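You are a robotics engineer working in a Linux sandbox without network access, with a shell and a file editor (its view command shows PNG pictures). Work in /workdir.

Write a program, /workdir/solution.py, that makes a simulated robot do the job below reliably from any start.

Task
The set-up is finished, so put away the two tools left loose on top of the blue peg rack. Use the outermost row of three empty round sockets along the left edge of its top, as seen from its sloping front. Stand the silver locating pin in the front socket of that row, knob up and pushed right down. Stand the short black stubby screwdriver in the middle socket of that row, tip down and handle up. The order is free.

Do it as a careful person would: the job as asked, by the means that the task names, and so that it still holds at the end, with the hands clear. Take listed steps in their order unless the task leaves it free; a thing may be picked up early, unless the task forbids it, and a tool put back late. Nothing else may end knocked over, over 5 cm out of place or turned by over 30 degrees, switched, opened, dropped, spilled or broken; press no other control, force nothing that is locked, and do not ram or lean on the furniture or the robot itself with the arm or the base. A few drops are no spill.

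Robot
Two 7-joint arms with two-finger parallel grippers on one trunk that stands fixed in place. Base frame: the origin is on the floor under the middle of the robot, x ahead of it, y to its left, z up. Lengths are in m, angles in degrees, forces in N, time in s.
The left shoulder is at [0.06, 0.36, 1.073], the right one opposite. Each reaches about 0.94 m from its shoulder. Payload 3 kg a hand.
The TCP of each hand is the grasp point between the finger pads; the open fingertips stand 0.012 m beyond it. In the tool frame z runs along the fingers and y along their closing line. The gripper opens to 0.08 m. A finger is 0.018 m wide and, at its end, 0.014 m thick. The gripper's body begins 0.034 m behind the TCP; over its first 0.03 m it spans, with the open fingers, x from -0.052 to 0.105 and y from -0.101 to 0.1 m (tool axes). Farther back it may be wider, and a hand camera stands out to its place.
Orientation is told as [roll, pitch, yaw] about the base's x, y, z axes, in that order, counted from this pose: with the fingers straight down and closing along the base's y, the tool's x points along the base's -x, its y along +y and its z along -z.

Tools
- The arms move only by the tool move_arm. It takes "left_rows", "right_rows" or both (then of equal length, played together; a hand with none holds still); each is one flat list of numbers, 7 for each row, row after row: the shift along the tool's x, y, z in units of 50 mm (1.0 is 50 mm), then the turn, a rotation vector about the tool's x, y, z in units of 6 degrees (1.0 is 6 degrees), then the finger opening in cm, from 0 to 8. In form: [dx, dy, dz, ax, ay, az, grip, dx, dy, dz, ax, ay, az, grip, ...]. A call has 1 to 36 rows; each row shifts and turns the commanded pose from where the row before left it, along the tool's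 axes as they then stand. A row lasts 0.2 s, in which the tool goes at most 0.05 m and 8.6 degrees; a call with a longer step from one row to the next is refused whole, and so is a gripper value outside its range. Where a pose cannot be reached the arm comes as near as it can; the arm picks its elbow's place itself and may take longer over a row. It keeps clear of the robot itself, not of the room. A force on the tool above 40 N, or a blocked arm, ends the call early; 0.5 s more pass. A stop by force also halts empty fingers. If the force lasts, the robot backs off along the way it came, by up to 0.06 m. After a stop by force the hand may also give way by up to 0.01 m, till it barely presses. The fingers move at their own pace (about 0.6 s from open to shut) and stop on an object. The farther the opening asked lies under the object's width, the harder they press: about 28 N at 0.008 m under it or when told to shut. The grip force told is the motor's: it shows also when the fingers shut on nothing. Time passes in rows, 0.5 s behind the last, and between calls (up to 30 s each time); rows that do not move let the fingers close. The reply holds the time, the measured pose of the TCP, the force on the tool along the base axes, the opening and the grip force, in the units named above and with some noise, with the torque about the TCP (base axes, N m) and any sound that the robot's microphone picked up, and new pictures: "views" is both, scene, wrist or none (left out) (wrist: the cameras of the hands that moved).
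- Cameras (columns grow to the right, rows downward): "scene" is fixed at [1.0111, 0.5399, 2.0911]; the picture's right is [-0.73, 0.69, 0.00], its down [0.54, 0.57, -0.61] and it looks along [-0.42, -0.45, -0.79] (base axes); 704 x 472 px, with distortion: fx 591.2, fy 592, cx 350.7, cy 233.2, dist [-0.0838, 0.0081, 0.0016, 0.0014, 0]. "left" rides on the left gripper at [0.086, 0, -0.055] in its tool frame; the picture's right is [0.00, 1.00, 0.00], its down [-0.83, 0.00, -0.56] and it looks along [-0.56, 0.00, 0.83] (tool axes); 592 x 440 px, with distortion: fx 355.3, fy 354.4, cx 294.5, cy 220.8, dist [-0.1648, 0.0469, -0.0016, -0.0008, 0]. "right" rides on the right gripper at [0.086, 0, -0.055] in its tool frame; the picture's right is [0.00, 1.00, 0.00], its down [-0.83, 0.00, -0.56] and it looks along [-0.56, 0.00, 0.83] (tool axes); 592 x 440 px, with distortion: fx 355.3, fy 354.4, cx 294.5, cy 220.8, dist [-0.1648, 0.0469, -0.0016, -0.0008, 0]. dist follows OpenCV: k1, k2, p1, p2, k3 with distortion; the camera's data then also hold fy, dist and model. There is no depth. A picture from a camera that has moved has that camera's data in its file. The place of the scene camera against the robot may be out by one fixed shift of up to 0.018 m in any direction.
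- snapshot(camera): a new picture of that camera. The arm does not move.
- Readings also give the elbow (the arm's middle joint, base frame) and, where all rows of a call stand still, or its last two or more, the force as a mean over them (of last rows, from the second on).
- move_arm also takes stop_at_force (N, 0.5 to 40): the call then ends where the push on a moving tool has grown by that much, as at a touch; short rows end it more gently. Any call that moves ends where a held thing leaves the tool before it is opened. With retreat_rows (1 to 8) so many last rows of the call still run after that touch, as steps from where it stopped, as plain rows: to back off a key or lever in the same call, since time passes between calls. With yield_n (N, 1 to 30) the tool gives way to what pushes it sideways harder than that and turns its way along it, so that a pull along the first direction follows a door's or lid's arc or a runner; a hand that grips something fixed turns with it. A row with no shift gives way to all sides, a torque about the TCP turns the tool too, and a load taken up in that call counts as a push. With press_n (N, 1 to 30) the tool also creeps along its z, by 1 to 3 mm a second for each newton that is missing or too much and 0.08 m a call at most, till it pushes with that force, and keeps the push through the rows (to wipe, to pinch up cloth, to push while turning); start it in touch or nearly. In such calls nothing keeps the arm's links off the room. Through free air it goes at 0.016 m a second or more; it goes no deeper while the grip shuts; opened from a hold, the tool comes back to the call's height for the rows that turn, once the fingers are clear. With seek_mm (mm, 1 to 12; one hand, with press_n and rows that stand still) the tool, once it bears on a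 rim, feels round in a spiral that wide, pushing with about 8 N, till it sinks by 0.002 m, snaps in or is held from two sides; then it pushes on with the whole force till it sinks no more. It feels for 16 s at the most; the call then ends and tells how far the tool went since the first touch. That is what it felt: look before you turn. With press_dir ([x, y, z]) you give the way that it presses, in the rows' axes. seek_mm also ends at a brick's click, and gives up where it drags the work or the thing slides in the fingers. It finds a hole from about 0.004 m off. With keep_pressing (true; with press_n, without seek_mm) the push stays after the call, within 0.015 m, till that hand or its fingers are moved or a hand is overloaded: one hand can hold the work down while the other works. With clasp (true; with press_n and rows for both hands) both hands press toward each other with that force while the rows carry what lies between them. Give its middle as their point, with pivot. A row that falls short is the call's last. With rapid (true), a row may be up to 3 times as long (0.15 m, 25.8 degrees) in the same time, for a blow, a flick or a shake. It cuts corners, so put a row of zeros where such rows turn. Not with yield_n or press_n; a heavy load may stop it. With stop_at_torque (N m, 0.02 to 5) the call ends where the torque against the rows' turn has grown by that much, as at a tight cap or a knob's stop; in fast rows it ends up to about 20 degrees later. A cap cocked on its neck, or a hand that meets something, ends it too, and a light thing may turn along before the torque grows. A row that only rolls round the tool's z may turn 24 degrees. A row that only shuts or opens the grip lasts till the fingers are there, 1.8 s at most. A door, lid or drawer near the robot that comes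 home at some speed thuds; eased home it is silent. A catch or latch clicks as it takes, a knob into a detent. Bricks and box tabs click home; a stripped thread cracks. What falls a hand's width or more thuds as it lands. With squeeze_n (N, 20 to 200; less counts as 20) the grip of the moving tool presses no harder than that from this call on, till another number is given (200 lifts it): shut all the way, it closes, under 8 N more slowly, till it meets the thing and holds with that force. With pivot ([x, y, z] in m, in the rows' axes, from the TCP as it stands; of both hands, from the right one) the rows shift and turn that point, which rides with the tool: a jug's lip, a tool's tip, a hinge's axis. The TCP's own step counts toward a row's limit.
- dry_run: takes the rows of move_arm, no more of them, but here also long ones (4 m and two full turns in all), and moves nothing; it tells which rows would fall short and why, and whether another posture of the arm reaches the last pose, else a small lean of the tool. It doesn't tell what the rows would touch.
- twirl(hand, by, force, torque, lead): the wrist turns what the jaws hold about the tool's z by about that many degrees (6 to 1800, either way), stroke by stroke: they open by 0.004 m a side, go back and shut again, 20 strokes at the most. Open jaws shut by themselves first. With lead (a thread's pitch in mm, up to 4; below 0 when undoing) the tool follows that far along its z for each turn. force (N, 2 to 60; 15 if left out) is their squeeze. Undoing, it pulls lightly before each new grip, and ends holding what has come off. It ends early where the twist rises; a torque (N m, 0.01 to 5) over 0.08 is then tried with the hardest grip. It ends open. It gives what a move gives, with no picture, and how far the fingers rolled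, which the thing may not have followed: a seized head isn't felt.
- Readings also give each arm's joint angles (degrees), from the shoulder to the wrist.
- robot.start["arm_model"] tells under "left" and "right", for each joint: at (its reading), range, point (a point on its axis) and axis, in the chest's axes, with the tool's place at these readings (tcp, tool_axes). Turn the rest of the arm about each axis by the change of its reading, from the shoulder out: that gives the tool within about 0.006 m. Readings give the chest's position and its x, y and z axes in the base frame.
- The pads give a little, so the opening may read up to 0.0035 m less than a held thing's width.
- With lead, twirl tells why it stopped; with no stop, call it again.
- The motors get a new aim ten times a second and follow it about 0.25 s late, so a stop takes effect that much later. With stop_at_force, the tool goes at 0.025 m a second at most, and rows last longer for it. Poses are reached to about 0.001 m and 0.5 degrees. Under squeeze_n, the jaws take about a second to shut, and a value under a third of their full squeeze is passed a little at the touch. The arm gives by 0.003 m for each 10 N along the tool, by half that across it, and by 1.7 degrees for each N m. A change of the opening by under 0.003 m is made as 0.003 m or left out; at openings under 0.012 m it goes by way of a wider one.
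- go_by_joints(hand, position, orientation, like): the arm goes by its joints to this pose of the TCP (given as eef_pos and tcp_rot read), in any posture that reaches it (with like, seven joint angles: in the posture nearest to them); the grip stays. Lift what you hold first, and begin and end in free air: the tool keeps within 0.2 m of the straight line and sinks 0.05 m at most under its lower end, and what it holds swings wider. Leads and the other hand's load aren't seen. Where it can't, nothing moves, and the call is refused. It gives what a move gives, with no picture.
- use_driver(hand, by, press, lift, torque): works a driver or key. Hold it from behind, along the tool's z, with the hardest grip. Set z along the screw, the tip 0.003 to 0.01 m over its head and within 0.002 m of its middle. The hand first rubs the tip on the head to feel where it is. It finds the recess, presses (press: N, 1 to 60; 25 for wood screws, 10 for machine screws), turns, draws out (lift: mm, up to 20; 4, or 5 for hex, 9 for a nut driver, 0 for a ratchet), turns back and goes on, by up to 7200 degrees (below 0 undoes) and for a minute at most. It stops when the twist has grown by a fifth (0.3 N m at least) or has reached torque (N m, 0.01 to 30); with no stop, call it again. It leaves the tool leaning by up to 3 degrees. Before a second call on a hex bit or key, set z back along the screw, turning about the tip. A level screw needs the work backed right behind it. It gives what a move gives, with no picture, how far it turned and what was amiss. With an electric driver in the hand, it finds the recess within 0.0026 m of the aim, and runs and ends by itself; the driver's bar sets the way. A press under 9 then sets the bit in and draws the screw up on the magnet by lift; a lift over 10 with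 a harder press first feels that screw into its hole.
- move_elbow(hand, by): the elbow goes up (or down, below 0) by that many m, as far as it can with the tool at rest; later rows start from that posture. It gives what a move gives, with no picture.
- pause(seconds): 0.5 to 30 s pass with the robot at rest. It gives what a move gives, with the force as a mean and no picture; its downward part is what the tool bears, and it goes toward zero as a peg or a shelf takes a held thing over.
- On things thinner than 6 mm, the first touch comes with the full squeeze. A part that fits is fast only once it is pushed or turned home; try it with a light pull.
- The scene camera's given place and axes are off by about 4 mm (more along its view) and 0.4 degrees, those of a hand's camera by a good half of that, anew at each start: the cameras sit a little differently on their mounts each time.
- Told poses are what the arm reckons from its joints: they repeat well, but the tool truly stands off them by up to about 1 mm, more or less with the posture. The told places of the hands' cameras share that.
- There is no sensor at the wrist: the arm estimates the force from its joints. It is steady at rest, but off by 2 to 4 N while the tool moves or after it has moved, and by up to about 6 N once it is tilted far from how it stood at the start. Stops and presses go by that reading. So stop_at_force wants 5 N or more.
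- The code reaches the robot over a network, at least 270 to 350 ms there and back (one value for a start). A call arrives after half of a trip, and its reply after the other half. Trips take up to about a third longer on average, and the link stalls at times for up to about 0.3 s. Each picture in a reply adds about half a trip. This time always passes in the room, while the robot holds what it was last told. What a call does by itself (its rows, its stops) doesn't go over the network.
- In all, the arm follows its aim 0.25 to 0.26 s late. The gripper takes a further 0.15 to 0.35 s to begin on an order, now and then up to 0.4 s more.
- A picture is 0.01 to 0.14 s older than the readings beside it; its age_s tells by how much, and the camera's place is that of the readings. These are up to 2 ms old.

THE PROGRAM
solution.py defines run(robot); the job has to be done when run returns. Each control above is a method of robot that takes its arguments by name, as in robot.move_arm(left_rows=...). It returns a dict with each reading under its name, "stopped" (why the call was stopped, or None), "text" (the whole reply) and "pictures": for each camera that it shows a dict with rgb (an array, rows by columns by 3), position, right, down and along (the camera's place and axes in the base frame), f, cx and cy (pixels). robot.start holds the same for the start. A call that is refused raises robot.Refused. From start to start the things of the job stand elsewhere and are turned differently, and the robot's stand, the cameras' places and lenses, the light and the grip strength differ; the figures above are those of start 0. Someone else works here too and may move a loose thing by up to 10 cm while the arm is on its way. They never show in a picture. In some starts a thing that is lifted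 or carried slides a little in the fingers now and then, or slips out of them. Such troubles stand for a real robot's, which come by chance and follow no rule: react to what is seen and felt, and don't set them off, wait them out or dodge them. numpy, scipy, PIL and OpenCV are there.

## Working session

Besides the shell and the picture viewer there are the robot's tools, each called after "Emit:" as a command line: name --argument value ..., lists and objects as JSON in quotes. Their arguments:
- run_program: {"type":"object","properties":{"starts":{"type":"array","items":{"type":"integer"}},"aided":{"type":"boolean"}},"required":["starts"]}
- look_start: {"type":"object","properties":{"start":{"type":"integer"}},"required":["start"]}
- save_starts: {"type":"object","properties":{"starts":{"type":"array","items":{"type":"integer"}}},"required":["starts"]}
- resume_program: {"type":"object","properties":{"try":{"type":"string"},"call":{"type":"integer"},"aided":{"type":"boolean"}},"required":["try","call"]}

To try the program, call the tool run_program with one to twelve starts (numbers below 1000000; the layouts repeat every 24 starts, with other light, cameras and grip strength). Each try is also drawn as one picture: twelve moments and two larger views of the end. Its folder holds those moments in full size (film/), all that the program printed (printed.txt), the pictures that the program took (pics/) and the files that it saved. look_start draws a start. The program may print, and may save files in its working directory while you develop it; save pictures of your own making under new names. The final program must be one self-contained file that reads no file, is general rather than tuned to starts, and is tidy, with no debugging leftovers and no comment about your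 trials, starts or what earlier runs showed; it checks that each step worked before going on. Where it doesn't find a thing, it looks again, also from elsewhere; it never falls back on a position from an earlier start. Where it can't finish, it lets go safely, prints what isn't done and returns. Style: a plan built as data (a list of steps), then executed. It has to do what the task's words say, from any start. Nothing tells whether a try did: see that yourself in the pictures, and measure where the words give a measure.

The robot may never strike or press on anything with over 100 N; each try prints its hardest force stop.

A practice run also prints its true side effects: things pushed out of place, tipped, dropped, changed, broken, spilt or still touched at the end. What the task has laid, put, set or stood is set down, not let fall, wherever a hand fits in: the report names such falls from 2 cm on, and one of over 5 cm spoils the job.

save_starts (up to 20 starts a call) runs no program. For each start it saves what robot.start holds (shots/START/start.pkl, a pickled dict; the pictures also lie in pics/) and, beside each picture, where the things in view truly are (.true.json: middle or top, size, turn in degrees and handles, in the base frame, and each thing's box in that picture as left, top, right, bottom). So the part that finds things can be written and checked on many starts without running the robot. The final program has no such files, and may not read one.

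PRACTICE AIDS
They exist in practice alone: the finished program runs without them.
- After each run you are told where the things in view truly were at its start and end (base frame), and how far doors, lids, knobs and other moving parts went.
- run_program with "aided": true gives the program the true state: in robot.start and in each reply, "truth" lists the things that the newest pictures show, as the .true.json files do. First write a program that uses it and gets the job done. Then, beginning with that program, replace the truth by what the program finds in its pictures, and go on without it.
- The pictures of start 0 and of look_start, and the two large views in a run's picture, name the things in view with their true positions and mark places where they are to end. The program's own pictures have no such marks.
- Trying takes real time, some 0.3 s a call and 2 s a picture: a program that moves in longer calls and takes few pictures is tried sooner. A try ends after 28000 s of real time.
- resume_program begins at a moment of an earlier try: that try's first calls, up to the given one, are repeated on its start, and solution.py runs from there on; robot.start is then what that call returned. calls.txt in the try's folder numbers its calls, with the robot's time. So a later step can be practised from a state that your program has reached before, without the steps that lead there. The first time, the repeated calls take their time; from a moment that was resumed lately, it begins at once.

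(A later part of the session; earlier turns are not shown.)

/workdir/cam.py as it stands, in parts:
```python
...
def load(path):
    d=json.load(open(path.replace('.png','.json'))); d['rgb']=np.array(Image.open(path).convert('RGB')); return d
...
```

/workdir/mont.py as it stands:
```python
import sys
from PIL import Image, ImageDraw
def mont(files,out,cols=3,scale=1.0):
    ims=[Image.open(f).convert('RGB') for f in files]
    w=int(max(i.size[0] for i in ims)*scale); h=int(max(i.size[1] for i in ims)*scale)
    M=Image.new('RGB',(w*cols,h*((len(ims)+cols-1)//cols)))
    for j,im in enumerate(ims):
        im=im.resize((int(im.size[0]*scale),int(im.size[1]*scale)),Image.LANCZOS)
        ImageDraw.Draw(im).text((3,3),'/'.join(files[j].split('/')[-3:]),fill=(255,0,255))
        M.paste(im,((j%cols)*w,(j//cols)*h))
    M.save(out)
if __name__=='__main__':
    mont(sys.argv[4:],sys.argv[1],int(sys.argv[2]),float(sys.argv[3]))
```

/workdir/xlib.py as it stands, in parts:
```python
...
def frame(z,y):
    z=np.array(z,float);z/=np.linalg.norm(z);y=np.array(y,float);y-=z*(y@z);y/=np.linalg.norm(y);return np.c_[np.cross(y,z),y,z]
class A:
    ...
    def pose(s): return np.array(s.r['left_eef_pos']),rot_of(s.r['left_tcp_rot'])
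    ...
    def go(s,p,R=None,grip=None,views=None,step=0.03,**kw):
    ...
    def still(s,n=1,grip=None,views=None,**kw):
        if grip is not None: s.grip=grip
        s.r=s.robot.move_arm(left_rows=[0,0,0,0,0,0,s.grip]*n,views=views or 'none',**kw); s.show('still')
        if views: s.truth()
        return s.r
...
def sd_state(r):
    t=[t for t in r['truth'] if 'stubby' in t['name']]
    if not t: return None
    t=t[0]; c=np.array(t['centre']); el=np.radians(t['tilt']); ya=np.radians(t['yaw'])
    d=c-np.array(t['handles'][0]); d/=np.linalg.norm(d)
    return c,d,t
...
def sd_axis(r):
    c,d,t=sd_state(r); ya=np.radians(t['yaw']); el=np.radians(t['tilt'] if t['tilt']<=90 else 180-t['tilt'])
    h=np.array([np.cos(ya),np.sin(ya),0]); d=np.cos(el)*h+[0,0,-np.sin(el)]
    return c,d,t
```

```bash
cd /workdir
cat > exp.py <<'E'
def run(robot):
    a=A(robot); a.truth=lambda:None; a.show=lambda tag='':None
    a.grip=0; f=np.array([0.701,0.2,1.05])
    def state(r,tag):
        if sd_state(r) is None: print(tag,'not seen'); return None
        c,d,t=sd_axis(r); up=np.array([0,1.,0]); up-=d*(d@up); up/=np.linalg.norm(up)
        tip=c+0.0475*d-0.009*up; ax=0.9916*d-0.129*up
        print(tag,'tip',np.round((tip-f)*1000,1),'lean',np.round(np.degrees(-ax[:2]),1),'hx',round((t['handles'][0][0]-a.pose()[0][0])*1000,1),t['tilt'],t['yaw'])
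        return tip,ax
    def inhand():
        r=a.still(1,views='wrist'); tip,ax=state(r,' hand'); p,R=a.pose()
        return R.T@(tip-p),R.T@ax
    def aim(ax,phi):
        want=np.array([0,-np.sin(np.radians(phi)),-np.cos(np.radians(phi))]); _,R=a.pose()
        return Rot.align_vectors([want],[R@ax])[0].as_matrix()@R
    def touch(v):
        r=a.go(a.pose()[0]+np.array(v),a.pose()[1],step=0.00025,stop_at_force=5)
        q=a.pose()[0]+a.pose()[1]@tip-f
        return q,bool(r['stopped'])
    a.go(f+[0,0,0.10],frame([0,-np.sin(.9),-np.cos(.9)],[1,0,0]))
    first=True
    for phi in TRIALS:
        print('TRIAL',phi,a.r['left_gripper_width'])
        tip,ax=inhand(); R=aim(ax,phi)
        if first: a.go(f+[0,0,0.005]-R@tip,R); first=False
        g=f+[0,0,-0.023]-R@tip
        xs=[]
        for s in (1,-1):
            a.go(g+[s*0.008,0,0],R,step=0.004); xs.append(touch([s*0.008,0,0])[0][0])
        x=np.mean(xs); print(' xs',np.round(np.array(xs)*1000,1))
        a.go(g+[x,0.007,0],R,step=0.004); a.go(g+[x,0.007,0],R,step=0.004)
        q,ok=touch([0,0.008,0]); print(' corner',np.round(q*1000,1),ok)
        q,ok=touch([0,0,-0.006]); print(' floor',np.round(q*1000,1),ok)
        state(a.still(1,views='wrist'),' held')
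        state(a.still(1,grip=3.9,views='wrist'),' 3.9')
        state(a.still(10,grip=4.6,views='wrist'),' 4.6')
        s=state(a.still(30,views='wrist'),' +6s')
        if s is None or s[1][2]>-0.95: break
        c,d,t=sd_axis(a.r)
        a.go(np.array(t['handles'][0])+[0,0.003,0],R,step=0.002)
        a.still(1,grip=0); p,R=a.pose(); a.go(p+[0,-0.004,0.003],R)
TRIALS=[5,4,3,6,7]
E
cat xlib.py exp.py > solution.py
```

```text
(no output)
```

Emit:
resume_program --try "005_start4" --call 15 --aided true

```text
start 4: the program ran to its end; ended at 143 s after 31 calls; force stops 0; side effects: stubby screwdriver on the floor; picture: runs/019_start4/film.png
truly, at the start (base frame, m): aluminium locating pin middle [0.646, 0.205, 1.084], turned 153.0 degrees; front end socket top [0.601, 0.2, 1.024], turned -90.0 degrees; stubby screwdriver middle [0.744, 0.19, 1.066], turned 38.0 degrees; centre end socket top [0.701, 0.2, 1.024], turned -90.0 degrees; black tube clamp screw middle [0.474, -0.095, 1.334], turned to 0.0 degrees (shut -360.0, open 4860.0); black tube clamp screw middle [0.459, -0.016, 1.33], turned to 0.0 degrees (shut -540.0, open 4680.0); black tube clamp screw middle [0.467, -0.205, 1.331], turned to 0.0 degrees (shut -630.0, open 4590.0); black tube clamp head middle [0.478, -0.098, 1.197], turned to -0.0 degrees (shut -169.0, open 171.0); black tube clamp head middle [0.467, -0.023, 1.194], turned to -0.0 degrees (shut -166.0, open 174.0); black tube clamp screw middle [0.468, -0.291, 1.329], turned to 0.0 degrees (shut -810.0, open 4410.0); black tube clamp head middle [0.472, -0.204, 1.196], turned to 0.0 degrees (shut -170.0, open 170.0); black tube clamp pad middle [0.48, -0.099, 1.158], slid to 0.0 (shut -0.005, open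 0.054); black tube clamp pad middle [0.47, -0.025, 1.154], slid to 0.0 (shut -0.007, open 0.053); black tube clamp pad middle [0.474, -0.204, 1.155], slid to 0.0 (shut -0.008, open 0.052); black tube clamp arm middle [0.607, -0.1, 1.201], slid to 0.0 (shut -0.073, open 0.097); black tube clamp arm middle [0.594, -0.001, 1.201], slid to 0.0 (shut -0.083, open 0.087)
truly, at the end (base frame, m): aluminium locating pin middle [0.601, 0.2, 1.077], turned 153.0 degrees; front end socket top [0.601, 0.2, 1.024], turned -90.0 degrees; centre end socket top [0.701, 0.2, 1.024], turned -90.0 degrees; black tube clamp screw middle [0.474, -0.095, 1.334], turned to 0.0 degrees (shut -360.0, open 4860.0); black tube clamp screw middle [0.459, -0.016, 1.33], turned to 0.0 degrees (shut -540.0, open 4680.0); locking bolt head middle [0.701, 0.1, 1.097], turned to -0.0 degrees (shut 0.0, open 360.0); locking bolt middle [0.701, 0.1, 1.051], turned -60.0 degrees; black tube clamp screw middle [0.467, -0.205, 1.331], turned to 0.0 degrees (shut -630.0, open 4590.0); locking bolt head middle [0.601, 0.1, 1.097], turned to -0.0 degrees (shut 0.0, open 360.0); locking bolt middle [0.601, 0.1, 1.051], turned -60.0 degrees; black tube clamp head middle [0.478, -0.098, 1.197], turned to -0.0 degrees (shut -169.0, open 171.0); locking bolt head middle [0.701, 0.0, 1.097], turned to -0.0 degrees (shut 0.0, open 360.0); black tube clamp head middle [0.467, -0.023, 1.194], turned to -0.0 degrees (shut -166.0, open 174.0); black tube clamp screw middle [0.468, -0.291, 1.329], turned to 0.0 degrees (shut -810.0, open 4410.0); locking bolt middle [0.701, 0.0, 1.051], turned -60.0 degrees; black tube clamp pad middle [0.73, -0.011, 1.154], slid to 0.0 (shut -0.012, open 0.046)
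truly, parts that move: black tube clamp screw turns from -360 (shut) to 4860 (open) degrees: 0 at the start, 0 to 0 on the way, 0 at the end; black tube clamp screw turns from -540 (shut) to 4680 (open) degrees: 0 at the start, 0 to 0 on the way, 0 at the end; black tube clamp screw turns from -630 (shut) to 4590 (open) degrees: 0 at the start, 0 to 0 on the way, 0 at the end; black tube clamp head turns from -169 (shut) to 171 (open) degrees: -0 at the start, -0 to -0 on the way, -0 at the end; black tube clamp head turns from -166 (shut) to 174 (open) degrees: -0 at the start, -0 to -0 on the way, -0 at the end; black tube clamp screw turns from -810 (shut) to 4410 (open) degrees: 0 at the start, 0 to 0 on the way, 0 at the end; black tube clamp head turns from -170 (shut) to 170 (open) degrees: 0 at the start, 0 to 0 on the way, 0 at the end; black tube clamp pad slides from -5 (shut) to 54 (open) mm: 0 at the start, 0 to 0 on the way, 0 at the end
TRIAL 5 0.0353
 hand tip [ 0.5 -1.3 25.7] lean [-0.6 -0.6] hx 0.0 82 86.0
 xs [  9.8 -11.6]
 corner [ -1.1  10.6 -22.6] True
 floor [ -1.   10.6 -26.4] True
 held tip [ -1.1  11.5 -25.9] lean [0.2 4.4] hx 0.5 87 93.0
 3.9 tip [ -1.1  11.5 -25.9] lean [0.1 4.4] hx -0.4 87 92.0
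 4.6 tip [ -1.1  11.5 -25.9] lean [0.1 4.4] hx -0.3 87 92.0
 +6s tip [ -1.1  11.5 -25.9] lean [0.1 4.4] hx -0.3 87 92.0
TRIAL 4 0.0356
 hand tip [ -1.    7.5 -23.9] lean [-0.1  4.4] hx 0.1 87 89.0
 xs [12.4 -8.9]
 corner [  2.9  12.7 -23.7] False
 floor [  2.7  14.7 -25. ] True
 held tip [ -1.3   4.4 -26. ] lean [ 2.7 17.7] hx -0.6 101 -105.0
 3.9 tip [   13.5   -59.9 -1050.3] lean [ 0.6 13.3] hx 12.4 96 -96.0
 4.6 tip [  -23.7  -197.9 -1071.4] lean [  4.2 -37.1] hx -19.6 42 95.0
 +6s tip [  -23.7  -197.9 -1071.4] lean [  4.2 -37.1] hx -19.5 42 95.0
```

```bash
cd /workdir
cat > exp.py <<'E'
def run(robot):
    a=A(robot); a.truth=lambda:None; a.show=lambda tag='':None
    a.grip=0; f=np.array([0.701,0.2,1.05])
    def state(r,tag):
        if sd_state(r) is None: print(tag,'not seen'); return None
        c,d,t=sd_axis(r)
        if d[1]<0 and t['tilt']<=90 and False: pass
        up=np.array([0,1.,0]); up-=d*(d@up); up/=np.linalg.norm(up)
        tip=c+0.0475*d-0.009*up; ax=0.9916*d-0.129*up
        if tag: print(tag,'tip',np.round((tip-f)*1000,1),'lean',np.round(np.degrees(-ax[:2]),1),'hx',round((t['handles'][0][0]-a.pose()[0][0])*1000,1),t['tilt'],t['yaw'])
        return tip,ax
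    def inhand():
        r=a.still(1,views='wrist'); tip,ax=state(r,''); p,R=a.pose()
        return R.T@(tip-p),R.T@ax
    def aim(ax,phi):
        want=np.array([0,np.sin(np.radians(phi)),-np.cos(np.radians(phi))]); _,R=a.pose()
        return Rot.align_vectors([want],[R@ax])[0].as_matrix()@R
    def touch(v):
        r=a.go(a.pose()[0]+np.array(v),a.pose()[1],step=0.00025,stop_at_force=5)
        q=a.pose()[0]+a.pose()[1]@tip-f
        return q,bool(r['stopped'])
    a.go(f+[0,0,0.10],frame([0,-np.sin(.9),-np.cos(.9)],[1,0,0]))
    first=True
    for phi,over,dx,wait in TRIALS:
        print('TRIAL',phi,over,dx,a.r['left_gripper_width'])
        tip,ax=inhand(); R=aim(ax,phi)
        if first: a.go(f+[0,0,0.005]-R@tip,R); first=False
        g=f+[0,0,-0.024]-R@tip
        xs=[]
        for s in (1,-1):
            a.go(g+[s*0.008,0,0],R,step=0.004); xs.append(touch([s*0.008,0,0])[0][0])
        x=np.mean(xs)+dx/1000
        y=-0.013+0.024*np.tan(np.radians(phi))
        a.go(g+[x,y+0.003,0],R,step=0.004); a.go(g+[x,y+0.003,0],R,step=0.004)
        a.go(g+[x,y-over/1000,0],R,step=0.001)
        q,ok=touch([0,0,-0.005]); print(' xs',np.round(np.array(xs)*1000,1),'floor',np.round(q*1000,1),ok,a.r['left_ft_force'])
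        state(a.still(1,views='wrist'),' held')
        a.still(1,grip=3.9)
        s=state(a.still(10,grip=4.6,views='wrist'),' 4.6')
        if s is None or s[1][2]>-0.95: break
        for i in range(wait): robot.pause(seconds=30)
        s=state(a.still(30,views='wrist'),' later')
        if s is None or s[1][2]>-0.95: break
        a.still(1,grip=0); p,R=a.pose(); a.go(p+[0,0.004,0.003],R)
TRIALS=[(4,0.7,0,4),(5.5,0.7,0,1),(7,0.7,0,1),(8.5,0.7,0,1),(10,0.7,0,1),(12,0.7,0,1),(14,0.7,0,1)]
E
cat xlib.py exp.py > solution.py
```

```text
(no output)
```

Emit:
resume_program --try "005_start4" --call 15 --aided true

```text
start 4: the program ran to its end; ended at 76 s after 14 calls; force stops 0; side effects: none; picture: runs/020_start4/film.png
truly, at the start (base frame, m): aluminium locating pin middle [0.646, 0.205, 1.084], turned 153.0 degrees; front end socket top [0.601, 0.2, 1.024], turned -90.0 degrees; stubby screwdriver middle [0.744, 0.19, 1.066], turned 38.0 degrees; centre end socket top [0.701, 0.2, 1.024], turned -90.0 degrees; black tube clamp screw middle [0.474, -0.095, 1.334], turned to 0.0 degrees (shut -360.0, open 4860.0); black tube clamp screw middle [0.459, -0.016, 1.33], turned to 0.0 degrees (shut -540.0, open 4680.0); black tube clamp screw middle [0.467, -0.205, 1.331], turned to 0.0 degrees (shut -630.0, open 4590.0); black tube clamp head middle [0.478, -0.098, 1.197], turned to -0.0 degrees (shut -169.0, open 171.0); black tube clamp head middle [0.467, -0.023, 1.194], turned to -0.0 degrees (shut -166.0, open 174.0); black tube clamp screw middle [0.468, -0.291, 1.329], turned to 0.0 degrees (shut -810.0, open 4410.0); black tube clamp head middle [0.472, -0.204, 1.196], turned to 0.0 degrees (shut -170.0, open 170.0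); black tube clamp pad middle [0.48, -0.099, 1.158], slid to 0.0 (shut -0.005, open 0.054); black tube clamp pad middle [0.47, -0.025, 1.154], slid to 0.0 (shut -0.007, open 0.053); black tube clamp pad middle [0.474, -0.204, 1.155], slid to 0.0 (shut -0.008, open 0.052); black tube clamp arm middle [0.607, -0.1, 1.201], slid to 0.0 (shut -0.073, open 0.097); black tube clamp arm middle [0.594, -0.001, 1.201], slid to 0.0 (shut -0.083, open 0.087)
truly, at the end (base frame, m): aluminium locating pin middle [0.601, 0.2, 1.077], turned 153.0 degrees; front end socket top [0.601, 0.2, 1.024], turned -90.0 degrees; stubby screwdriver middle [0.701, 0.165, 1.066], turned 99.0 degrees; centre end socket top [0.701, 0.2, 1.024], turned -90.0 degrees; locking bolt head middle [0.701, 0.1, 1.097], turned to -0.0 degrees (shut 0.0, open 360.0); black tube clamp screw middle [0.474, -0.095, 1.334], turned to 0.0 degrees (shut -360.0, open 4860.0); locking bolt middle [0.701, 0.1, 1.051], turned -60.0 degrees; black tube clamp screw middle [0.459, -0.016, 1.33], turned to 0.0 degrees (shut -540.0, open 4680.0); locking bolt head middle [0.601, 0.1, 1.097], turned to -0.0 degrees (shut 0.0, open 360.0); locking bolt middle [0.601, 0.1, 1.051], turned -60.0 degrees; black tube clamp screw middle [0.467, -0.205, 1.331], turned to 0.0 degrees (shut -630.0, open 4590.0); locking bolt head middle [0.701, 0.0, 1.097], turned to -0.0 degrees (shut 0.0, open 360.0); locking bolt middle [0.701, 0.0, 1.051], turned -60.0 degrees; black tube clamp pad middle [0.73, -0.011, 1.154], slid to 0.0 (shut -0.012, open 0.046); black tube clamp middle [0.801, 0.0, 1.123], turned -83.0 degrees; black tube clamp head middle [0.478, -0.098, 1.197], turned to -0.0 degrees (shut -169.0, open 171.0)
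truly, parts that move: black tube clamp screw turns from -360 (shut) to 4860 (open) degrees: 0 at the start, 0 to 0 on the way, 0 at the end; black tube clamp screw turns from -540 (shut) to 4680 (open) degrees: 0 at the start, 0 to 0 on the way, 0 at the end; black tube clamp screw turns from -630 (shut) to 4590 (open) degrees: 0 at the start, 0 to 0 on the way, 0 at the end; black tube clamp head turns from -169 (shut) to 171 (open) degrees: -0 at the start, -0 to -0 on the way, -0 at the end; black tube clamp head turns from -166 (shut) to 174 (open) degrees: -0 at the start, -0 to -0 on the way, -0 at the end; black tube clamp screw turns from -810 (shut) to 4410 (open) degrees: 0 at the start, 0 to 0 on the way, 0 at the end; black tube clamp head turns from -170 (shut) to 170 (open) degrees: 0 at the start, 0 to 0 on the way, 0 at the end; black tube clamp pad slides from -5 (shut) to 54 (open) mm: 0 at the start, 0 to 0 on the way, 0 at the end
TRIAL 4 0.7 0 0.0353
 xs [ 10.  -11.7] floor [ -0.8 -11.5 -26.6] True [1.2, -1.4, -1.1]
 held tip [  0.2 -10.1 -26.3] lean [-0.2 -5.6] hx 0.6 77 89.0
 4.6 tip [-16.3  10.5  16. ] lean [ 16.2 -55. ] hx 4.6 0 99.0
```

```bash
cd /workdir; ls runs/020_start4/pics runs/003_start4/pics | tr '\n' ' '; python3 mont.py m.png 2 1.0 runs/020_start4/pics/001_left.png runs/020_start4/pics/002_left.png runs/019_start4/pics/003_left.png runs/005_start4/pics/017_left.png
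```

```text
runs/003_start4/pics: 000_left.json 000_left.png 000_right.json 000_right.png 000_scene.json 000_scene.png 001_left.json 001_left.png 001_scene.json 001_scene.png 002_left.json 002_left.png 002_scene.json 002_scene.png 003_left.json 003_left.png 003_scene.json 003_scene.png 004_left.json 004_left.png 004_scene.json 004_scene.png 005_left.json 005_left.png 005_scene.json 005_scene.png 006_left.json 006_left.png 006_scene.json 006_scene.png 007_left.json 007_left.png 007_scene.json 007_scene.png 010_left.json 010_left.png 010_scene.json 010_scene.png 011_left.json 011_left.png 011_scene.json 011_scene.png  runs/020_start4/pics: 022_left.json 022_left.png 022_scene.json 022_scene.png 024_left.json 024_left.png 038_left.json 038_left.png 041_left.json 041_left.png Traceback (most recent call last):
  File "/workdir/mont.py", line 13, in <module>
    mont(sys.argv[4:],sys.argv[1],int(sys.argv[2]),float(sys.argv[3]))
    ~~~~^^^^^^^^^^^^^^^^^^^^^^^^^^^^^^^^^^^^^^^^^^^^^^^^^^^^^^^^^^^^^^
  File "/workdir/mont.py", line 4, in mont
    ims=[Image.open(f).convert('RGB') for f in files]
         ~~~~~~~~~~^^^
    fp = builtins.open(filename, "rb")
FileNotFoundError: [Errno 2] No such file or directory: 'runs/020_start4/pics/001_left.png'
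```

View /workdir/m.png

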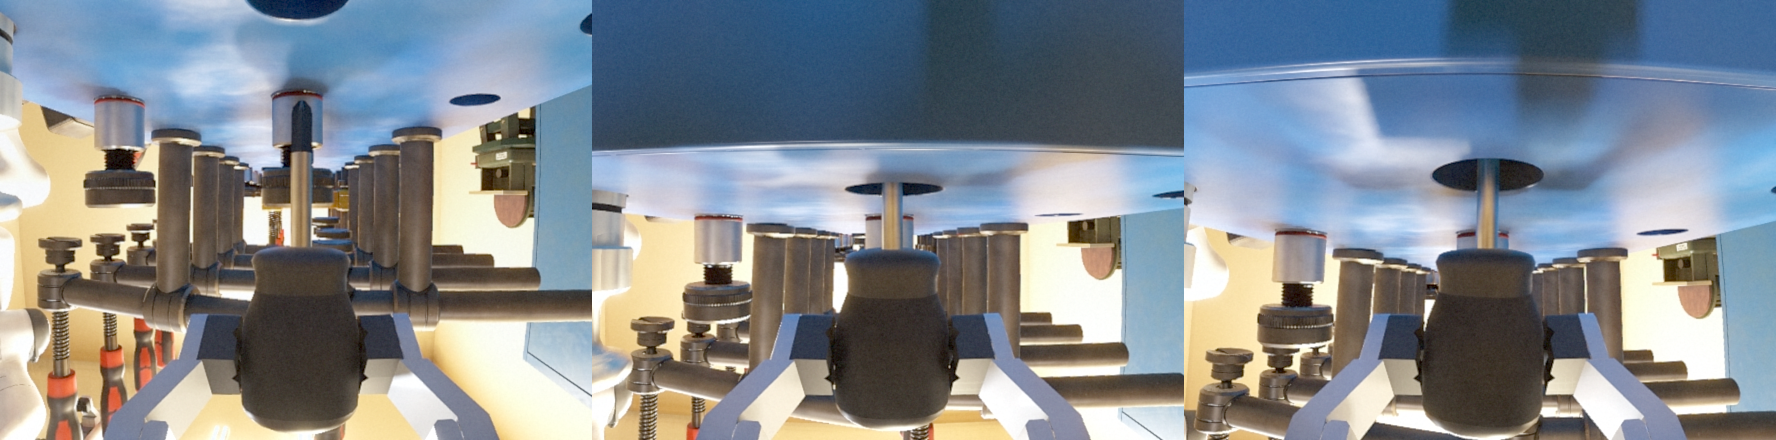

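```bash
cd /workdir; python3 mont.py m.png 2 1.0 runs/020_start4/pics/038_left.png runs/020_start4/pics/041_left.png runs/005_start4/pics/016_left.png runs/005_start4/pics/017_left.png
```

```text
(no output)
```

View /workdir/m.png

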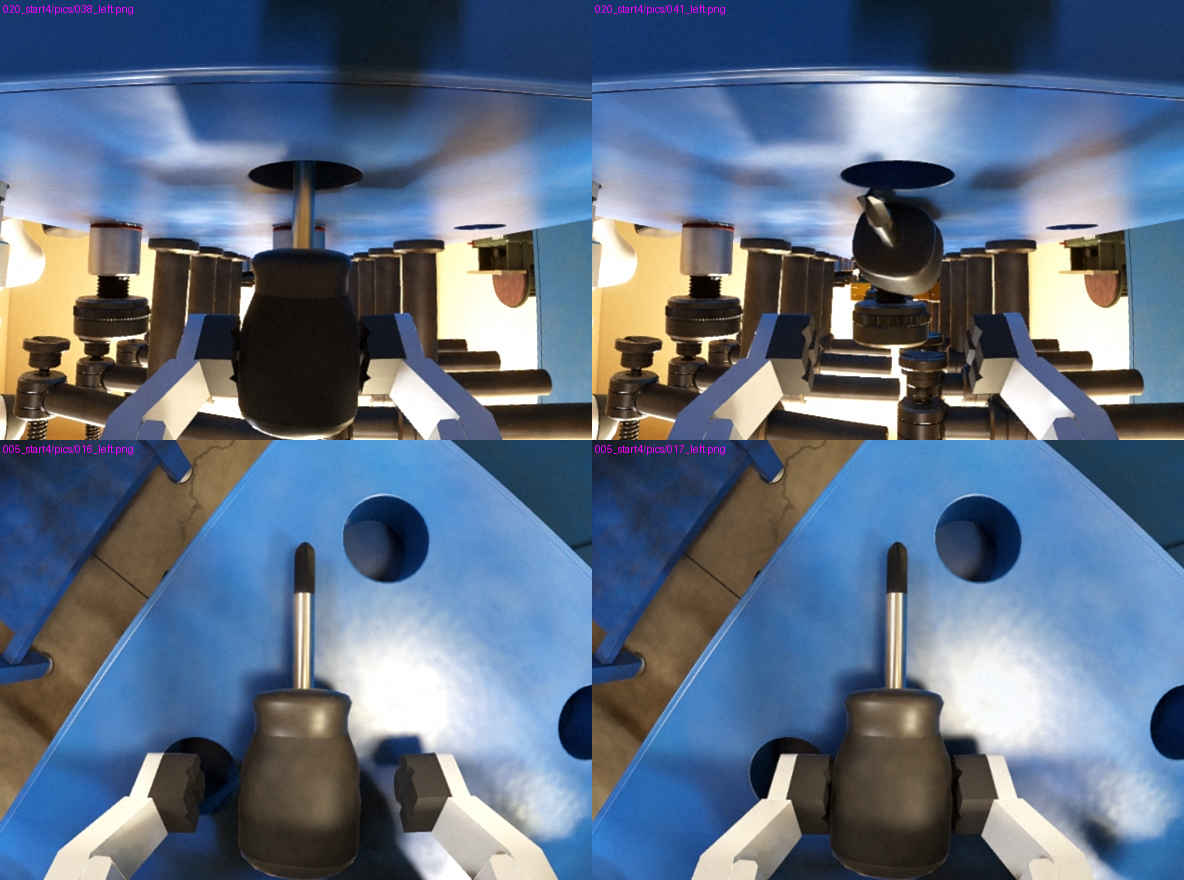

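```bash
cd /workdir; python3 - <<'E'
from PIL import Image
import numpy as np
def crop(f,b,s,g=1):
    im=Image.open(f).convert('RGB').crop(b); a=(np.array(im)/255.)**g*255
    return Image.fromarray(a.astype('uint8')).resize((im.size[0]*s,im.size[1]*s),Image.LANCZOS)
A=crop('runs/020_start4/pics/041_left.png',(240,160,380,320),5,0.6)
B=crop('runs/005_start4/pics/017_left.png',(220,90,390,440),2,0.6)
C=crop('runs/005_start4/pics/017_left.png',(280,90,330,170),8,0.6)
M=Image.new('RGB',(700+340+400,800)); M.paste(A,(0,0)); M.paste(B,(700,0)); M.paste(C,(1040,0)); M.save('z.png')
E
cat runs/003_start4/solution.py | sed -n '/^def run/,$p'
```

```text
def run(robot):
    st={'r':robot.start}
    def go(p,R,grip=8,views=None):
        r=st['r']; p0=np.array(r['left_eef_pos']); Ra=rot_of(r['left_tcp_rot'])
        rv=Rot.from_matrix(Ra.T@R).as_rotvec(); d=np.array(p)-p0
        n=int(max(1,np.ceil(np.linalg.norm(d)/0.03),np.ceil(np.degrees(np.linalg.norm(rv))/7)))
        rows=[]
        for i in range(n):
            Ri=Ra@Rot.from_rotvec(rv*i/n).as_matrix()
            rows+=list(Ri.T@d/n/0.05)+list(np.degrees(rv)/n/6)+[grip]
        rows+=[0,0,0,0,0,0,grip]
        r=robot.move_arm(left_rows=[float(x) for x in rows],views=views or 'none'); st['r']=r
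        print(np.round(p,4),r['left_eef_pos'],r['left_tcp_rot'],r['stopped'],r['left_joint angles'],r['left_ft_force'])
        return r
    f=np.array([t for t in robot.start['truth'] if t['name']=='front end socket'][0]['top']); f[2]=1.05
    r=go(f+[0.1,0.08,0.25],rot_of([0,0,0]),views='both'); print(r['text']); print(r.keys())
    go(f+[0.15,0.04,0.2],rot_of([0,20,0]),views='both')
    go(f+[0.15,0.02,0.15],rot_of([0,0,0]),views='both')
    go(f+[0.12,0.1,0.18],rot_of([0,0,-90]),views='both')
    go(f+[0.12,0.12,0.15],rot_of([0,-30,-90]),views='both')
    go(f+[0.12,0.2,0.1],rot_of([0,-45,-90]),views='both')
    r=go(f+[0.10,0.13,0.03],rot_of([0,-45,-90]),views='both')
    try:
        d=robot.dry_run(left_rows=[0,0,20,0,0,0,8]); print(d)
        d=robot.dry_run(left_rows=[0,0,-1,0,0,0,8]); print(d)
    except Exception as e: print(e)
    go(f+[0.12,0.25,0.1],rot_of([0,-70,-90]),views='both')
    go(f+[0.12,0.25,0.2],rot_of([0,-70,-90]),views='both')
```

View /workdir/z.png

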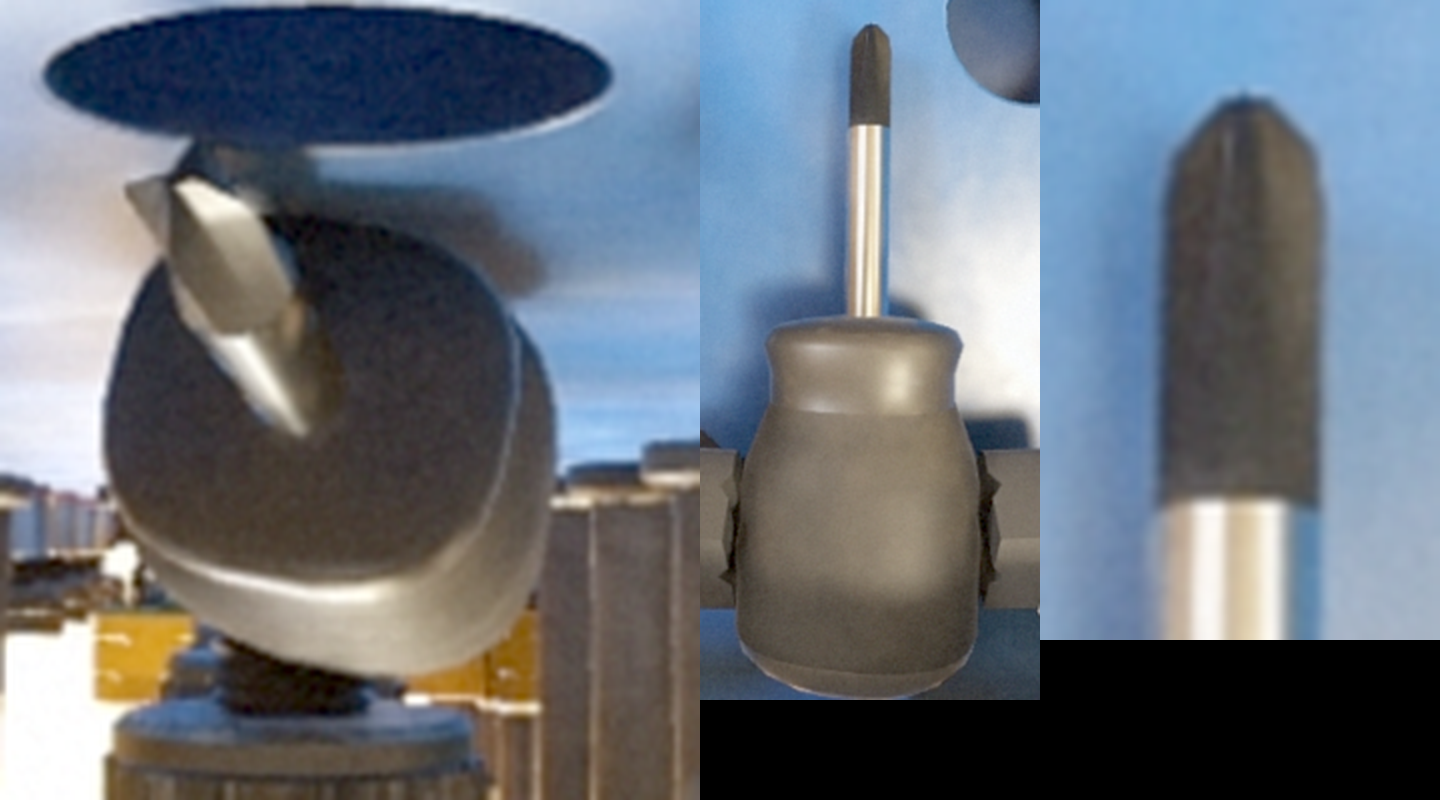

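```bash
cd /workdir; sed -i 's/^TRIALS=.*/TRIALS=[(2,2.5,0,2),(3,2.5,0,0),(4,2.5,0,0),(5,2.5,0,0),(6,2.5,0,0),(8,2.5,0,0)]/; s/        a.still(1,grip=3.9)/        state(a.still(1,grip=3.9,views="wrist")," 3.9")/' exp.py; cat xlib.py exp.py > solution.py
```

```text
(no output)
```

Emit:
resume_program --try "005_start4" --call 15 --aided true

```text
start 4: the program ran to its end; ended at 79 s after 14 calls; force stops 0; side effects: none; picture: runs/021_start4/film.png
truly, at the start (base frame, m): aluminium locating pin middle [0.646, 0.205, 1.084], turned 153.0 degrees; front end socket top [0.601, 0.2, 1.024], turned -90.0 degrees; stubby screwdriver middle [0.744, 0.19, 1.066], turned 38.0 degrees; centre end socket top [0.701, 0.2, 1.024], turned -90.0 degrees; black tube clamp screw middle [0.474, -0.095, 1.334], turned to 0.0 degrees (shut -360.0, open 4860.0); black tube clamp screw middle [0.459, -0.016, 1.33], turned to 0.0 degrees (shut -540.0, open 4680.0); black tube clamp screw middle [0.467, -0.205, 1.331], turned to 0.0 degrees (shut -630.0, open 4590.0); black tube clamp head middle [0.478, -0.098, 1.197], turned to -0.0 degrees (shut -169.0, open 171.0); black tube clamp head middle [0.467, -0.023, 1.194], turned to -0.0 degrees (shut -166.0, open 174.0); black tube clamp screw middle [0.468, -0.291, 1.329], turned to 0.0 degrees (shut -810.0, open 4410.0); black tube clamp head middle [0.472, -0.204, 1.196], turned to 0.0 degrees (shut -170.0, open 170.0); black tube clamp pad middle [0.48, -0.099, 1.158], slid to 0.0 (shut -0.005, open 0.054); black tube clamp pad middle [0.47, -0.025, 1.154], slid to 0.0 (shut -0.007, open 0.053); black tube clamp pad middle [0.474, -0.204, 1.155], slid to 0.0 (shut -0.008, open 0.052); black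 tube clamp arm middle [0.607, -0.1, 1.201], slid to 0.0 (shut -0.073, open 0.097); black tube clamp arm middle [0.594, -0.001, 1.201], slid to 0.0 (shut -0.083, open 0.087)
truly, at the end (base frame, m): aluminium locating pin middle [0.601, 0.2, 1.077], turned 153.0 degrees; front end socket top [0.601, 0.2, 1.024], turned -90.0 degrees; stubby screwdriver middle [0.704, 0.166, 1.066], turned 87.0 degrees; centre end socket top [0.701, 0.2, 1.024], turned -90.0 degrees; locking bolt head middle [0.701, 0.1, 1.097], turned to -0.0 degrees (shut 0.0, open 360.0); black tube clamp screw middle [0.474, -0.095, 1.334], turned to 0.0 degrees (shut -360.0, open 4860.0); locking bolt middle [0.701, 0.1, 1.051], turned -60.0 degrees; black tube clamp screw middle [0.459, -0.016, 1.33], turned to 0.0 degrees (shut -540.0, open 4680.0); locking bolt head middle [0.601, 0.1, 1.097], turned to -0.0 degrees (shut 0.0, open 360.0); locking bolt middle [0.601, 0.1, 1.051], turned -60.0 degrees; black tube clamp screw middle [0.467, -0.205, 1.331], turned to 0.0 degrees (shut -630.0, open 4590.0); locking bolt head middle [0.701, 0.0, 1.097], turned to -0.0 degrees (shut 0.0, open 360.0); locking bolt middle [0.701, 0.0, 1.051], turned -60.0 degrees; black tube clamp pad middle [0.73, -0.011, 1.154], slid to 0.0 (shut -0.012, open 0.046); black tube clamp middle [0.801, 0.0, 1.123], turned -83.0 degrees; black tube clamp head middle [0.478, -0.098, 1.197], turned to -0.0 degrees (shut -169.0, open 171.0)
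truly, parts that move: black tube clamp screw turns from -360 (shut) to 4860 (open) degrees: 0 at the start, 0 to 0 on the way, 0 at the end; black tube clamp screw turns from -540 (shut) to 4680 (open) degrees: 0 at the start, 0 to 0 on the way, 0 at the end; black tube clamp screw turns from -630 (shut) to 4590 (open) degrees: 0 at the start, 0 to 0 on the way, 0 at the end; black tube clamp head turns from -169 (shut) to 171 (open) degrees: -0 at the start, -0 to -0 on the way, -0 at the end; black tube clamp head turns from -166 (shut) to 174 (open) degrees: -0 at the start, -0 to -0 on the way, -0 at the end; black tube clamp screw turns from -810 (shut) to 4410 (open) degrees: 0 at the start, 0 to 0 on the way, 0 at the end; black tube clamp head turns from -170 (shut) to 170 (open) degrees: 0 at the start, 0 to 0 on the way, 0 at the end; black tube clamp pad slides from -5 (shut) to 54 (open) mm: 0 at the start, 0 to 0 on the way, 0 at the end
TRIAL 2 2.5 0 0.0353
 xs [ 11.  -10.7] floor [ -0.5 -14.1 -26.5] True [1.8, -0.3, 0.6]
 held tip [  0.7  -8.4 -26.2] lean [-0.8 -7.5] hx 0.1 75 87.0
 3.9 tip [ 5.2  9.8 -3. ] lean [ -4.4 -53.2] hx -1.5 14 87.0
 4.6 tip [  6.4   6.6 -10.1] lean [ -3.6 -49.8] hx 0.5 22 87.0
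```

```bash
cd /workdir
mkdir -p src; cat > src/a_base.py <<'E'
"""Put the locating pin and the stubby screwdriver away in the blue peg rack.

Poses are 4 x 4 matrices in the base frame; lengths are in metres and angles in
degrees. The rack's frame lies on its top, in the middle of the front socket,
with x along the row of sockets and y toward the left edge. A tool's frame lies
at the end that goes into the socket, with z along the tool.
"""
from collections import namedtuple
from itertools import product

import cv2
import numpy as np
from scipy.spatial.transform import Rotation

MM = 0.001
X, Y, Z = np.eye(3)
inv = np.linalg.inv
norm = np.linalg.norm


class Setback(Exception):
    """A step has not worked; it may be tried again after a new look."""


# ---------------------------------------------------------------- geometry

def frame(origin=(0, 0, 0), rotation=(0, 0, 0)):
    """The pose of an origin and a rotation vector; of many, if arrays are given."""
    origin, rotation = np.broadcast_arrays(np.asarray(origin, float), rotation)
    pose = np.zeros(origin.shape[:-1] + (4, 4))
    axes = Rotation.from_rotvec(np.radians(rotation).reshape(-1, 3)).as_matrix()
    pose[..., :3, :3] = axes.reshape(origin.shape + (3,))
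    pose[..., :3, 3] = origin
    pose[..., 3, 3] = 1
    return pose


def turn(rotation):
    return frame(rotation=rotation)


def place(pose, points):
    """Points given in the frame of a pose (or of several poses), seen from outside it."""
    points = np.asarray(points, float)
    if points.ndim == 1:
        return pose[..., :3, :3] @ points + pose[..., :3, 3]
    return points @ np.swapaxes(pose[..., :3, :3], -1, -2) + pose[..., None, :3, 3]


def rotation_of(pose):
    return Rotation.from_matrix(pose[:3, :3]).as_rotvec(degrees=True)


def swing(source, target):
    """The shortest rotation from one unit vector to another."""
    axis = np.cross(source, target)
    return axis / (norm(axis) + 1e-12) * np.degrees(np.arctan2(norm(axis), source @ target))


def unit(vectors):
    return vectors / (norm(vectors, axis=-1, keepdims=True) + 1e-12)

E
cat > src/c_motion.py <<'E'

# --------------------------------------------------------------------- arm

HAND_DOWN = turn(180 * Y)
OPEN = 0.08
TWIST_STOP = 127            # the wrist cannot turn the hand through this heading
WRIST, WRIST_OFFSET, FULL_STRETCH = 0.21, 0.088, 0.715


def box_points(low, high, spacing):
    """Points on the faces of a box given in millimetres."""
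    ticks = [np.linspace(a, b, int(np.ceil((b - a) / spacing)) + 1) for a, b in zip(low, high)]
    grid = np.array(list(product(*ticks)))
    return grid[((grid == low) | (grid == high)).any(axis=1)] * MM


HAND_BODY = np.vstack([box_points(*box) for box in (
    ((-20, -102, -115), (20, 102, -34), 14),        # gripper
    ((-52, -17, -80), (-20, 17, -42), 12),          # its connector
    ((20, -17, -85), (110, 17, -49), 12),           # camera and stalk
    ((-50, -50, -155), (80, 80, -115), 25),         # flange
    ((-60, -60, -330), (60, 60, -155), 30))])       # wrist
FINGER = np.vstack([box_points((-9, 0, -7), (9, 15, 12), 9),
                    box_points((-11, 6, -34), (11, 29, -14), 11)])


def finger_points(opening):
    finger = FINGER + Y * opening / 2
    return np.vstack([finger, finger * (1, -1, 1)])


def hand_at(numbers):
    """The hand's pose for a position, a tilt about x and y and a twist."""
    tilt = (numbers[3], numbers[4], 0)
    return frame(numbers[:3], tilt) @ turn(Z * numbers[5]) @ HAND_DOWN


def numbers_of(hand):
    tilt = swing(-Z, hand[:3, 2])
    twist = rotation_of(turn(-tilt) @ hand @ HAND_DOWN)[2]
    return np.r_[hand[:3, 3], tilt[:2], (twist - TWIST_STOP) % 360 + TWIST_STOP - 360]


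def path_through(poses, step=0.025, angle=6):
    """Poses that lead in short steps from the first of the given ones through the others."""
    path = []
    for a, b in zip(map(numbers_of, poses), map(numbers_of, poses[1:])):
        count = int(np.ceil(max(norm((b - a)[:3]) / step, norm((b - a)[3:]) / angle, 1e-3)))
        path += [hand_at(a + (b - a) * i / count) for i in range(1, count + 1)]
    return path


class Arm:
    """The left arm; the clamps stand between the right one and the tools."""

    def __init__(self, robot):
        self.robot = robot
        self.reply = robot.start
        self.opening = OPEN
        joints = robot.start["arm_model"]["left"]["joints"]
        self.shoulder = np.add(robot.start["chest position"], joints[1]["point"])

    @property
    def pose(self):
        angles = Rotation.from_euler("xyz", self.reply["left_tcp_rot"], degrees=True)
        return frame(self.reply["left_eef_pos"], angles.as_rotvec(degrees=True)) @ HAND_DOWN

    @property
    def width(self):
        return self.reply["left_gripper_width"]

    def stretch(self, hand):
        """The part of its full length that the arm needs for a pose."""
        toward = place(inv(hand), self.shoulder) + Z * WRIST
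        return np.hypot(norm(toward[:2]) - WRIST_OFFSET, toward[2]) / FULL_STRETCH

    def rows(self, path):
        steps = [inv(a) @ b for a, b in zip([self.pose] + path, path)]
        return [np.r_[s[:3, 3] / 0.05, rotation_of(s) / 6, self.opening * 100].tolist()
                for s in steps]

    def reaches(self, poses):
        """Whether the arm can go through these poses, from where it is."""
        rows = self.rows(path_through([self.pose] + poses, step=0.5, angle=35))
        try:
            return "every row is in reach" in self.robot.dry_run(left_rows=sum(rows, []))
        except self.robot.Refused:
            return False

    def play(self, rows, **options):
        self.reply = self.robot.move_arm(left_rows=sum(rows, []), **options)
        return self.reply["stopped"]

    def rest(self, count=2, **options):
        return self.play([[0] * 6 + [self.opening * 100]] * count, **options)

    def move(self, *poses, step=0.025, angle=6):
        """Go through poses in free air."""
        path = path_through([self.pose, *poses], step, angle)
        while path:
            part, path = path[:34], path[34:]
            stopped = self.play(self.rows(part + part[-1:] * 2))
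            if stopped:
                raise Setback(stopped)
        if norm((self.pose - poses[-1])[:3, 3]) > 0.01:
            raise Setback("the hand has not got where it was sent")

    def feel(self, shift, force=6, step=0.5 * MM):
        """Creep along a line; tell whether something was touched on it."""
        step = max(step, norm(shift) / 35)
        path = path_through([self.pose, frame(shift) @ self.pose], step)
        return bool(self.play(self.rows(path), stop_at_force=force))

    def grip(self, opening):
        self.opening = opening
        self.rest(1)

E
cat > src/d_space.py <<'E'

# -------------------------------------------------------------- free space

def cylinders_of(tool, pose):
    """A tool as cylinders (one end, the other end, radius)."""
    return np.array([np.r_[place(pose, Z * low), place(pose, Z * high), radius]
                     for low, high, radius in tool.hull * MM])


def shell_of(tool, pose):
    """A tool as points on its surface."""
    around = np.exp(2j * np.pi * np.arange(8) / 8)
    return place(pose, MM * np.array([
        (radius * w.real, radius * w.imag, along) for low, high, radius in tool.hull
        for along in np.linspace(low, high, int((high - low) / 12) + 2) for w in around]))


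def distance_to(cylinders, points):
    start, end, radius = cylinders[:, :3], cylinders[:, 3:6], cylinders[:, 6]
    middle, axis = (start + end) / 2, unit(end - start)
    along = points @ axis.T - (middle * axis).sum(1)
    square = (points ** 2).sum(1)[:, None] - 2 * points @ middle.T + (middle ** 2).sum(1)
    across = np.sqrt(np.maximum(square - along ** 2, 0)) - radius
    along = np.abs(along) - norm(end - start, axis=1) / 2
    return np.hypot(np.maximum(along, 0), np.maximum(across, 0)).min()


class Space:
    """The room that the rack, its fixtures and some tools leave free."""

    def __init__(self, rack, tools):
        self.rack = rack
        self.into_rack = inv(rack)
        self.cylinders = np.vstack([FIXTURES] + [cylinders_of(tool, self.into_rack @ pose)
                                                 for tool, pose in tools.items()])

    def beside(self, points):
        """Distance of points from all that stands or lies on the rack."""
        return distance_to(self.cylinders, place(self.into_rack, points))

    def above(self, points):
        """Distance of points from the rack's body."""
        local = place(self.into_rack, points)
        return np.maximum(local[:, 2], local[:, 1] - TOP[1, 1]).min()

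    def room(self, hand, opening):
        """Room around the hand; its finger tips, which work at the top, get a discount."""
        body, fingers = place(hand, HAND_BODY), place(hand, finger_points(opening))
        return min(self.beside(np.vstack([body, fingers])), self.above(body),
                   self.above(fingers) + 10 * MM)

    def clear(self, path, opening, load, margin):
        for hand in path:
            points = place(hand, np.vstack([HAND_BODY, finger_points(opening), load]))
            if min(self.beside(points), self.above(points)) < margin:
                return False
        return True

    def routes(self, start, goal, opening, load=np.zeros((0, 3))):
        """Ways from one pose of the hand to another, the lowest and shortest first."""
        margin = min(12 * MM, self.room(start, opening), self.room(goal, opening)) * 0.6
        detours = product((0, 0.015, 0.03, 0.05, 0.08, 0.12), (0, 0.05, 0.11))
        for lift, aside in sorted(detours, key=sum):
            height = max(start[2, 3], goal[2, 3]) + lift
            vias = [frame(Z * (height - pose[2, 3])) @ pose for pose in (start, goal)]
            out = [frame(self.rack[:3, 1] * aside) @ via for via in vias] if aside else []
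            poses = [vias[0], *out, vias[1], goal]
            if self.clear(path_through([start] + poses, 0.015, 8), opening, load, margin):
                yield poses

E
python3 - <<'E'
import pickle
s=pickle.load(open('/workdir/shots/0/start.pkl','rb'))
print(s.keys()); print(s['arm_model']['left']); print({k:(v if k!='rgb' else v.shape) for k,v in s['pictures']['left'].items()})
E
grep -n "dry\|reach" runs/003_start4/printed.txt | cut -c1-900 | tail -3
```

```text
dict_keys(['stopped', 'text', 'time_s', 'left_eef_pos', 'left_tcp_rot', 'left_ft_force', 'left_wrist_torque', 'left_gripper_width', 'left_gripper_force', 'left_joint angles', 'left_elbow', 'right_eef_pos', 'right_tcp_rot', 'right_ft_force', 'right_wrist_torque', 'right_gripper_width', 'right_gripper_force', 'right_joint angles', 'right_elbow', 'chest position', 'chest axes', 'pictures', 'arm_model'])
{'at': [5.76, -14.58, 3.96, 100.01, 1.0, 94.53, 9.68], 'range': [[-164.0, 164.0], [-99.0, 99.0], [-164.0, 164.0], [6.0, 174.0], [-164.0, 164.0], [-33.0, 179.0], [-209.0, 119.0]], 'point': [[0.06, 0.36, 0.0], [0.06, 0.36, 0.0], [-0.0192, 0.368, 0.3058], [0.0595, 0.3543, 0.3265], [0.4302, 0.2897, 0.4392], [0.4302, 0.2897, 0.4392], [0.5169, 0.2749, 0.3322]], 'axis': [[0.0, 0.0, -1.0], [0.1004, 0.9949, 0.0], [0.2505, -0.0253, -0.9678], [0.1666, 0.9859, 0.0174], [-0.9827, 0.1675, -0.0792], [0.168, 0.9858, 0.0], [-0.0001, 0.0001, 1.0]], 'slides': [False, False, False, False, False, False, False], 'tcp': [0.517, 0.2749, 0.2322], 'tool_axes': [[-1.0, -0.0001, -0.0001], [-0.0001, 1.0, -0.0001], [0.0001, -0.0001, -1.0]]}
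{'position': array([0.432 , 0.2746, 1.36  ]), 'right': array([-8.e-04,  1.e+00,  2.e-04]), 'down': array([8.270e-01, 5.000e-04, 5.621e-01]), 'along': array([ 5.621e-01,  6.000e-04, -8.270e-01]), 'f': 355.3, 'cx': 294.5, 'cy': 220.8, 'fy': 354.4, 'dist': array([-0.1648,  0.0469, -0.0016, -0.0008,  0.    ]), 'model': 'radial', 'age_s': 0.044, 'rgb': (440, 592, 3)}
29:{'stopped': None, 'text': 'left hand would fall short: row 1 (row 1: joint 2 at its end (1 is at the shoulder); short by 0.351 m and 0.0 degrees; no clear posture reaches the last pose from here)', 'left hand would fall short': 'row 1 (row 1: joint 2 at its end (1 is at the shoulder); short by 0.351 m and 0.0 degrees; no clear posture reaches the last pose from here)', 'truth': [{'name': 'aluminium locating pin', 'centre': [0.646, 0.205, 1.084], 'size': [0.033, 0.033, 0.068], 'yaw': 153.0, 'tilt': 0, 'foot_top_z': [1.05, 1.118]}, {'name': 'front end socket', 'top': [0.601, 0.2, 1.024], 'size': [0.029, 0.029], 'yaw': -90.0}, {'name': 'stubby screwdriver', 'centre': [0.744, 0.19, 1.066], 'size': [0.095, 0.036, 0.033], 'yaw': 38.0, 'tilt': 0, 'foot_top_z': [1.05, 1.083], 'handles': [[0.724, 0.174, 1.066]]}, {'name': 'centre end socket', 'top': [0.701, 0.2, 1.024], 'size': [0.029, 0.029],
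30:{'stopped': None, 'text': 'every row is in reach', 'every row is in reach': '', 'truth': [{'name': 'aluminium locating pin', 'centre': [0.646, 0.205, 1.084], 'size': [0.033, 0.033, 0.068], 'yaw': 153.0, 'tilt': 0, 'foot_top_z': [1.05, 1.118]}, {'name': 'front end socket', 'top': [0.601, 0.2, 1.024], 'size': [0.029, 0.029], 'yaw': -90.0}, {'name': 'stubby screwdriver', 'centre': [0.744, 0.19, 1.066], 'size': [0.095, 0.036, 0.033], 'yaw': 38.0, 'tilt': 0, 'foot_top_z': [1.05, 1.083], 'handles': [[0.724, 0.174, 1.066]]}, {'name': 'centre end socket', 'top': [0.701, 0.2, 1.024], 'size': [0.029, 0.029], 'yaw': -90.0}, {'name': 'black tube clamp screw', 'centre': [0.474, -0.095, 1.334], 'handles': [[0.472, -0.094, 1.378]], 'moves': 'turns', 'axis': [0.03, -0.02, -1.0], 'pivot': [0.48, -0.099, 1.149], 'now': 0.0, 'shut_open': [-360.0, 4860.0]}, {'name': 'black tube clamp screw', 'centre': [0
```

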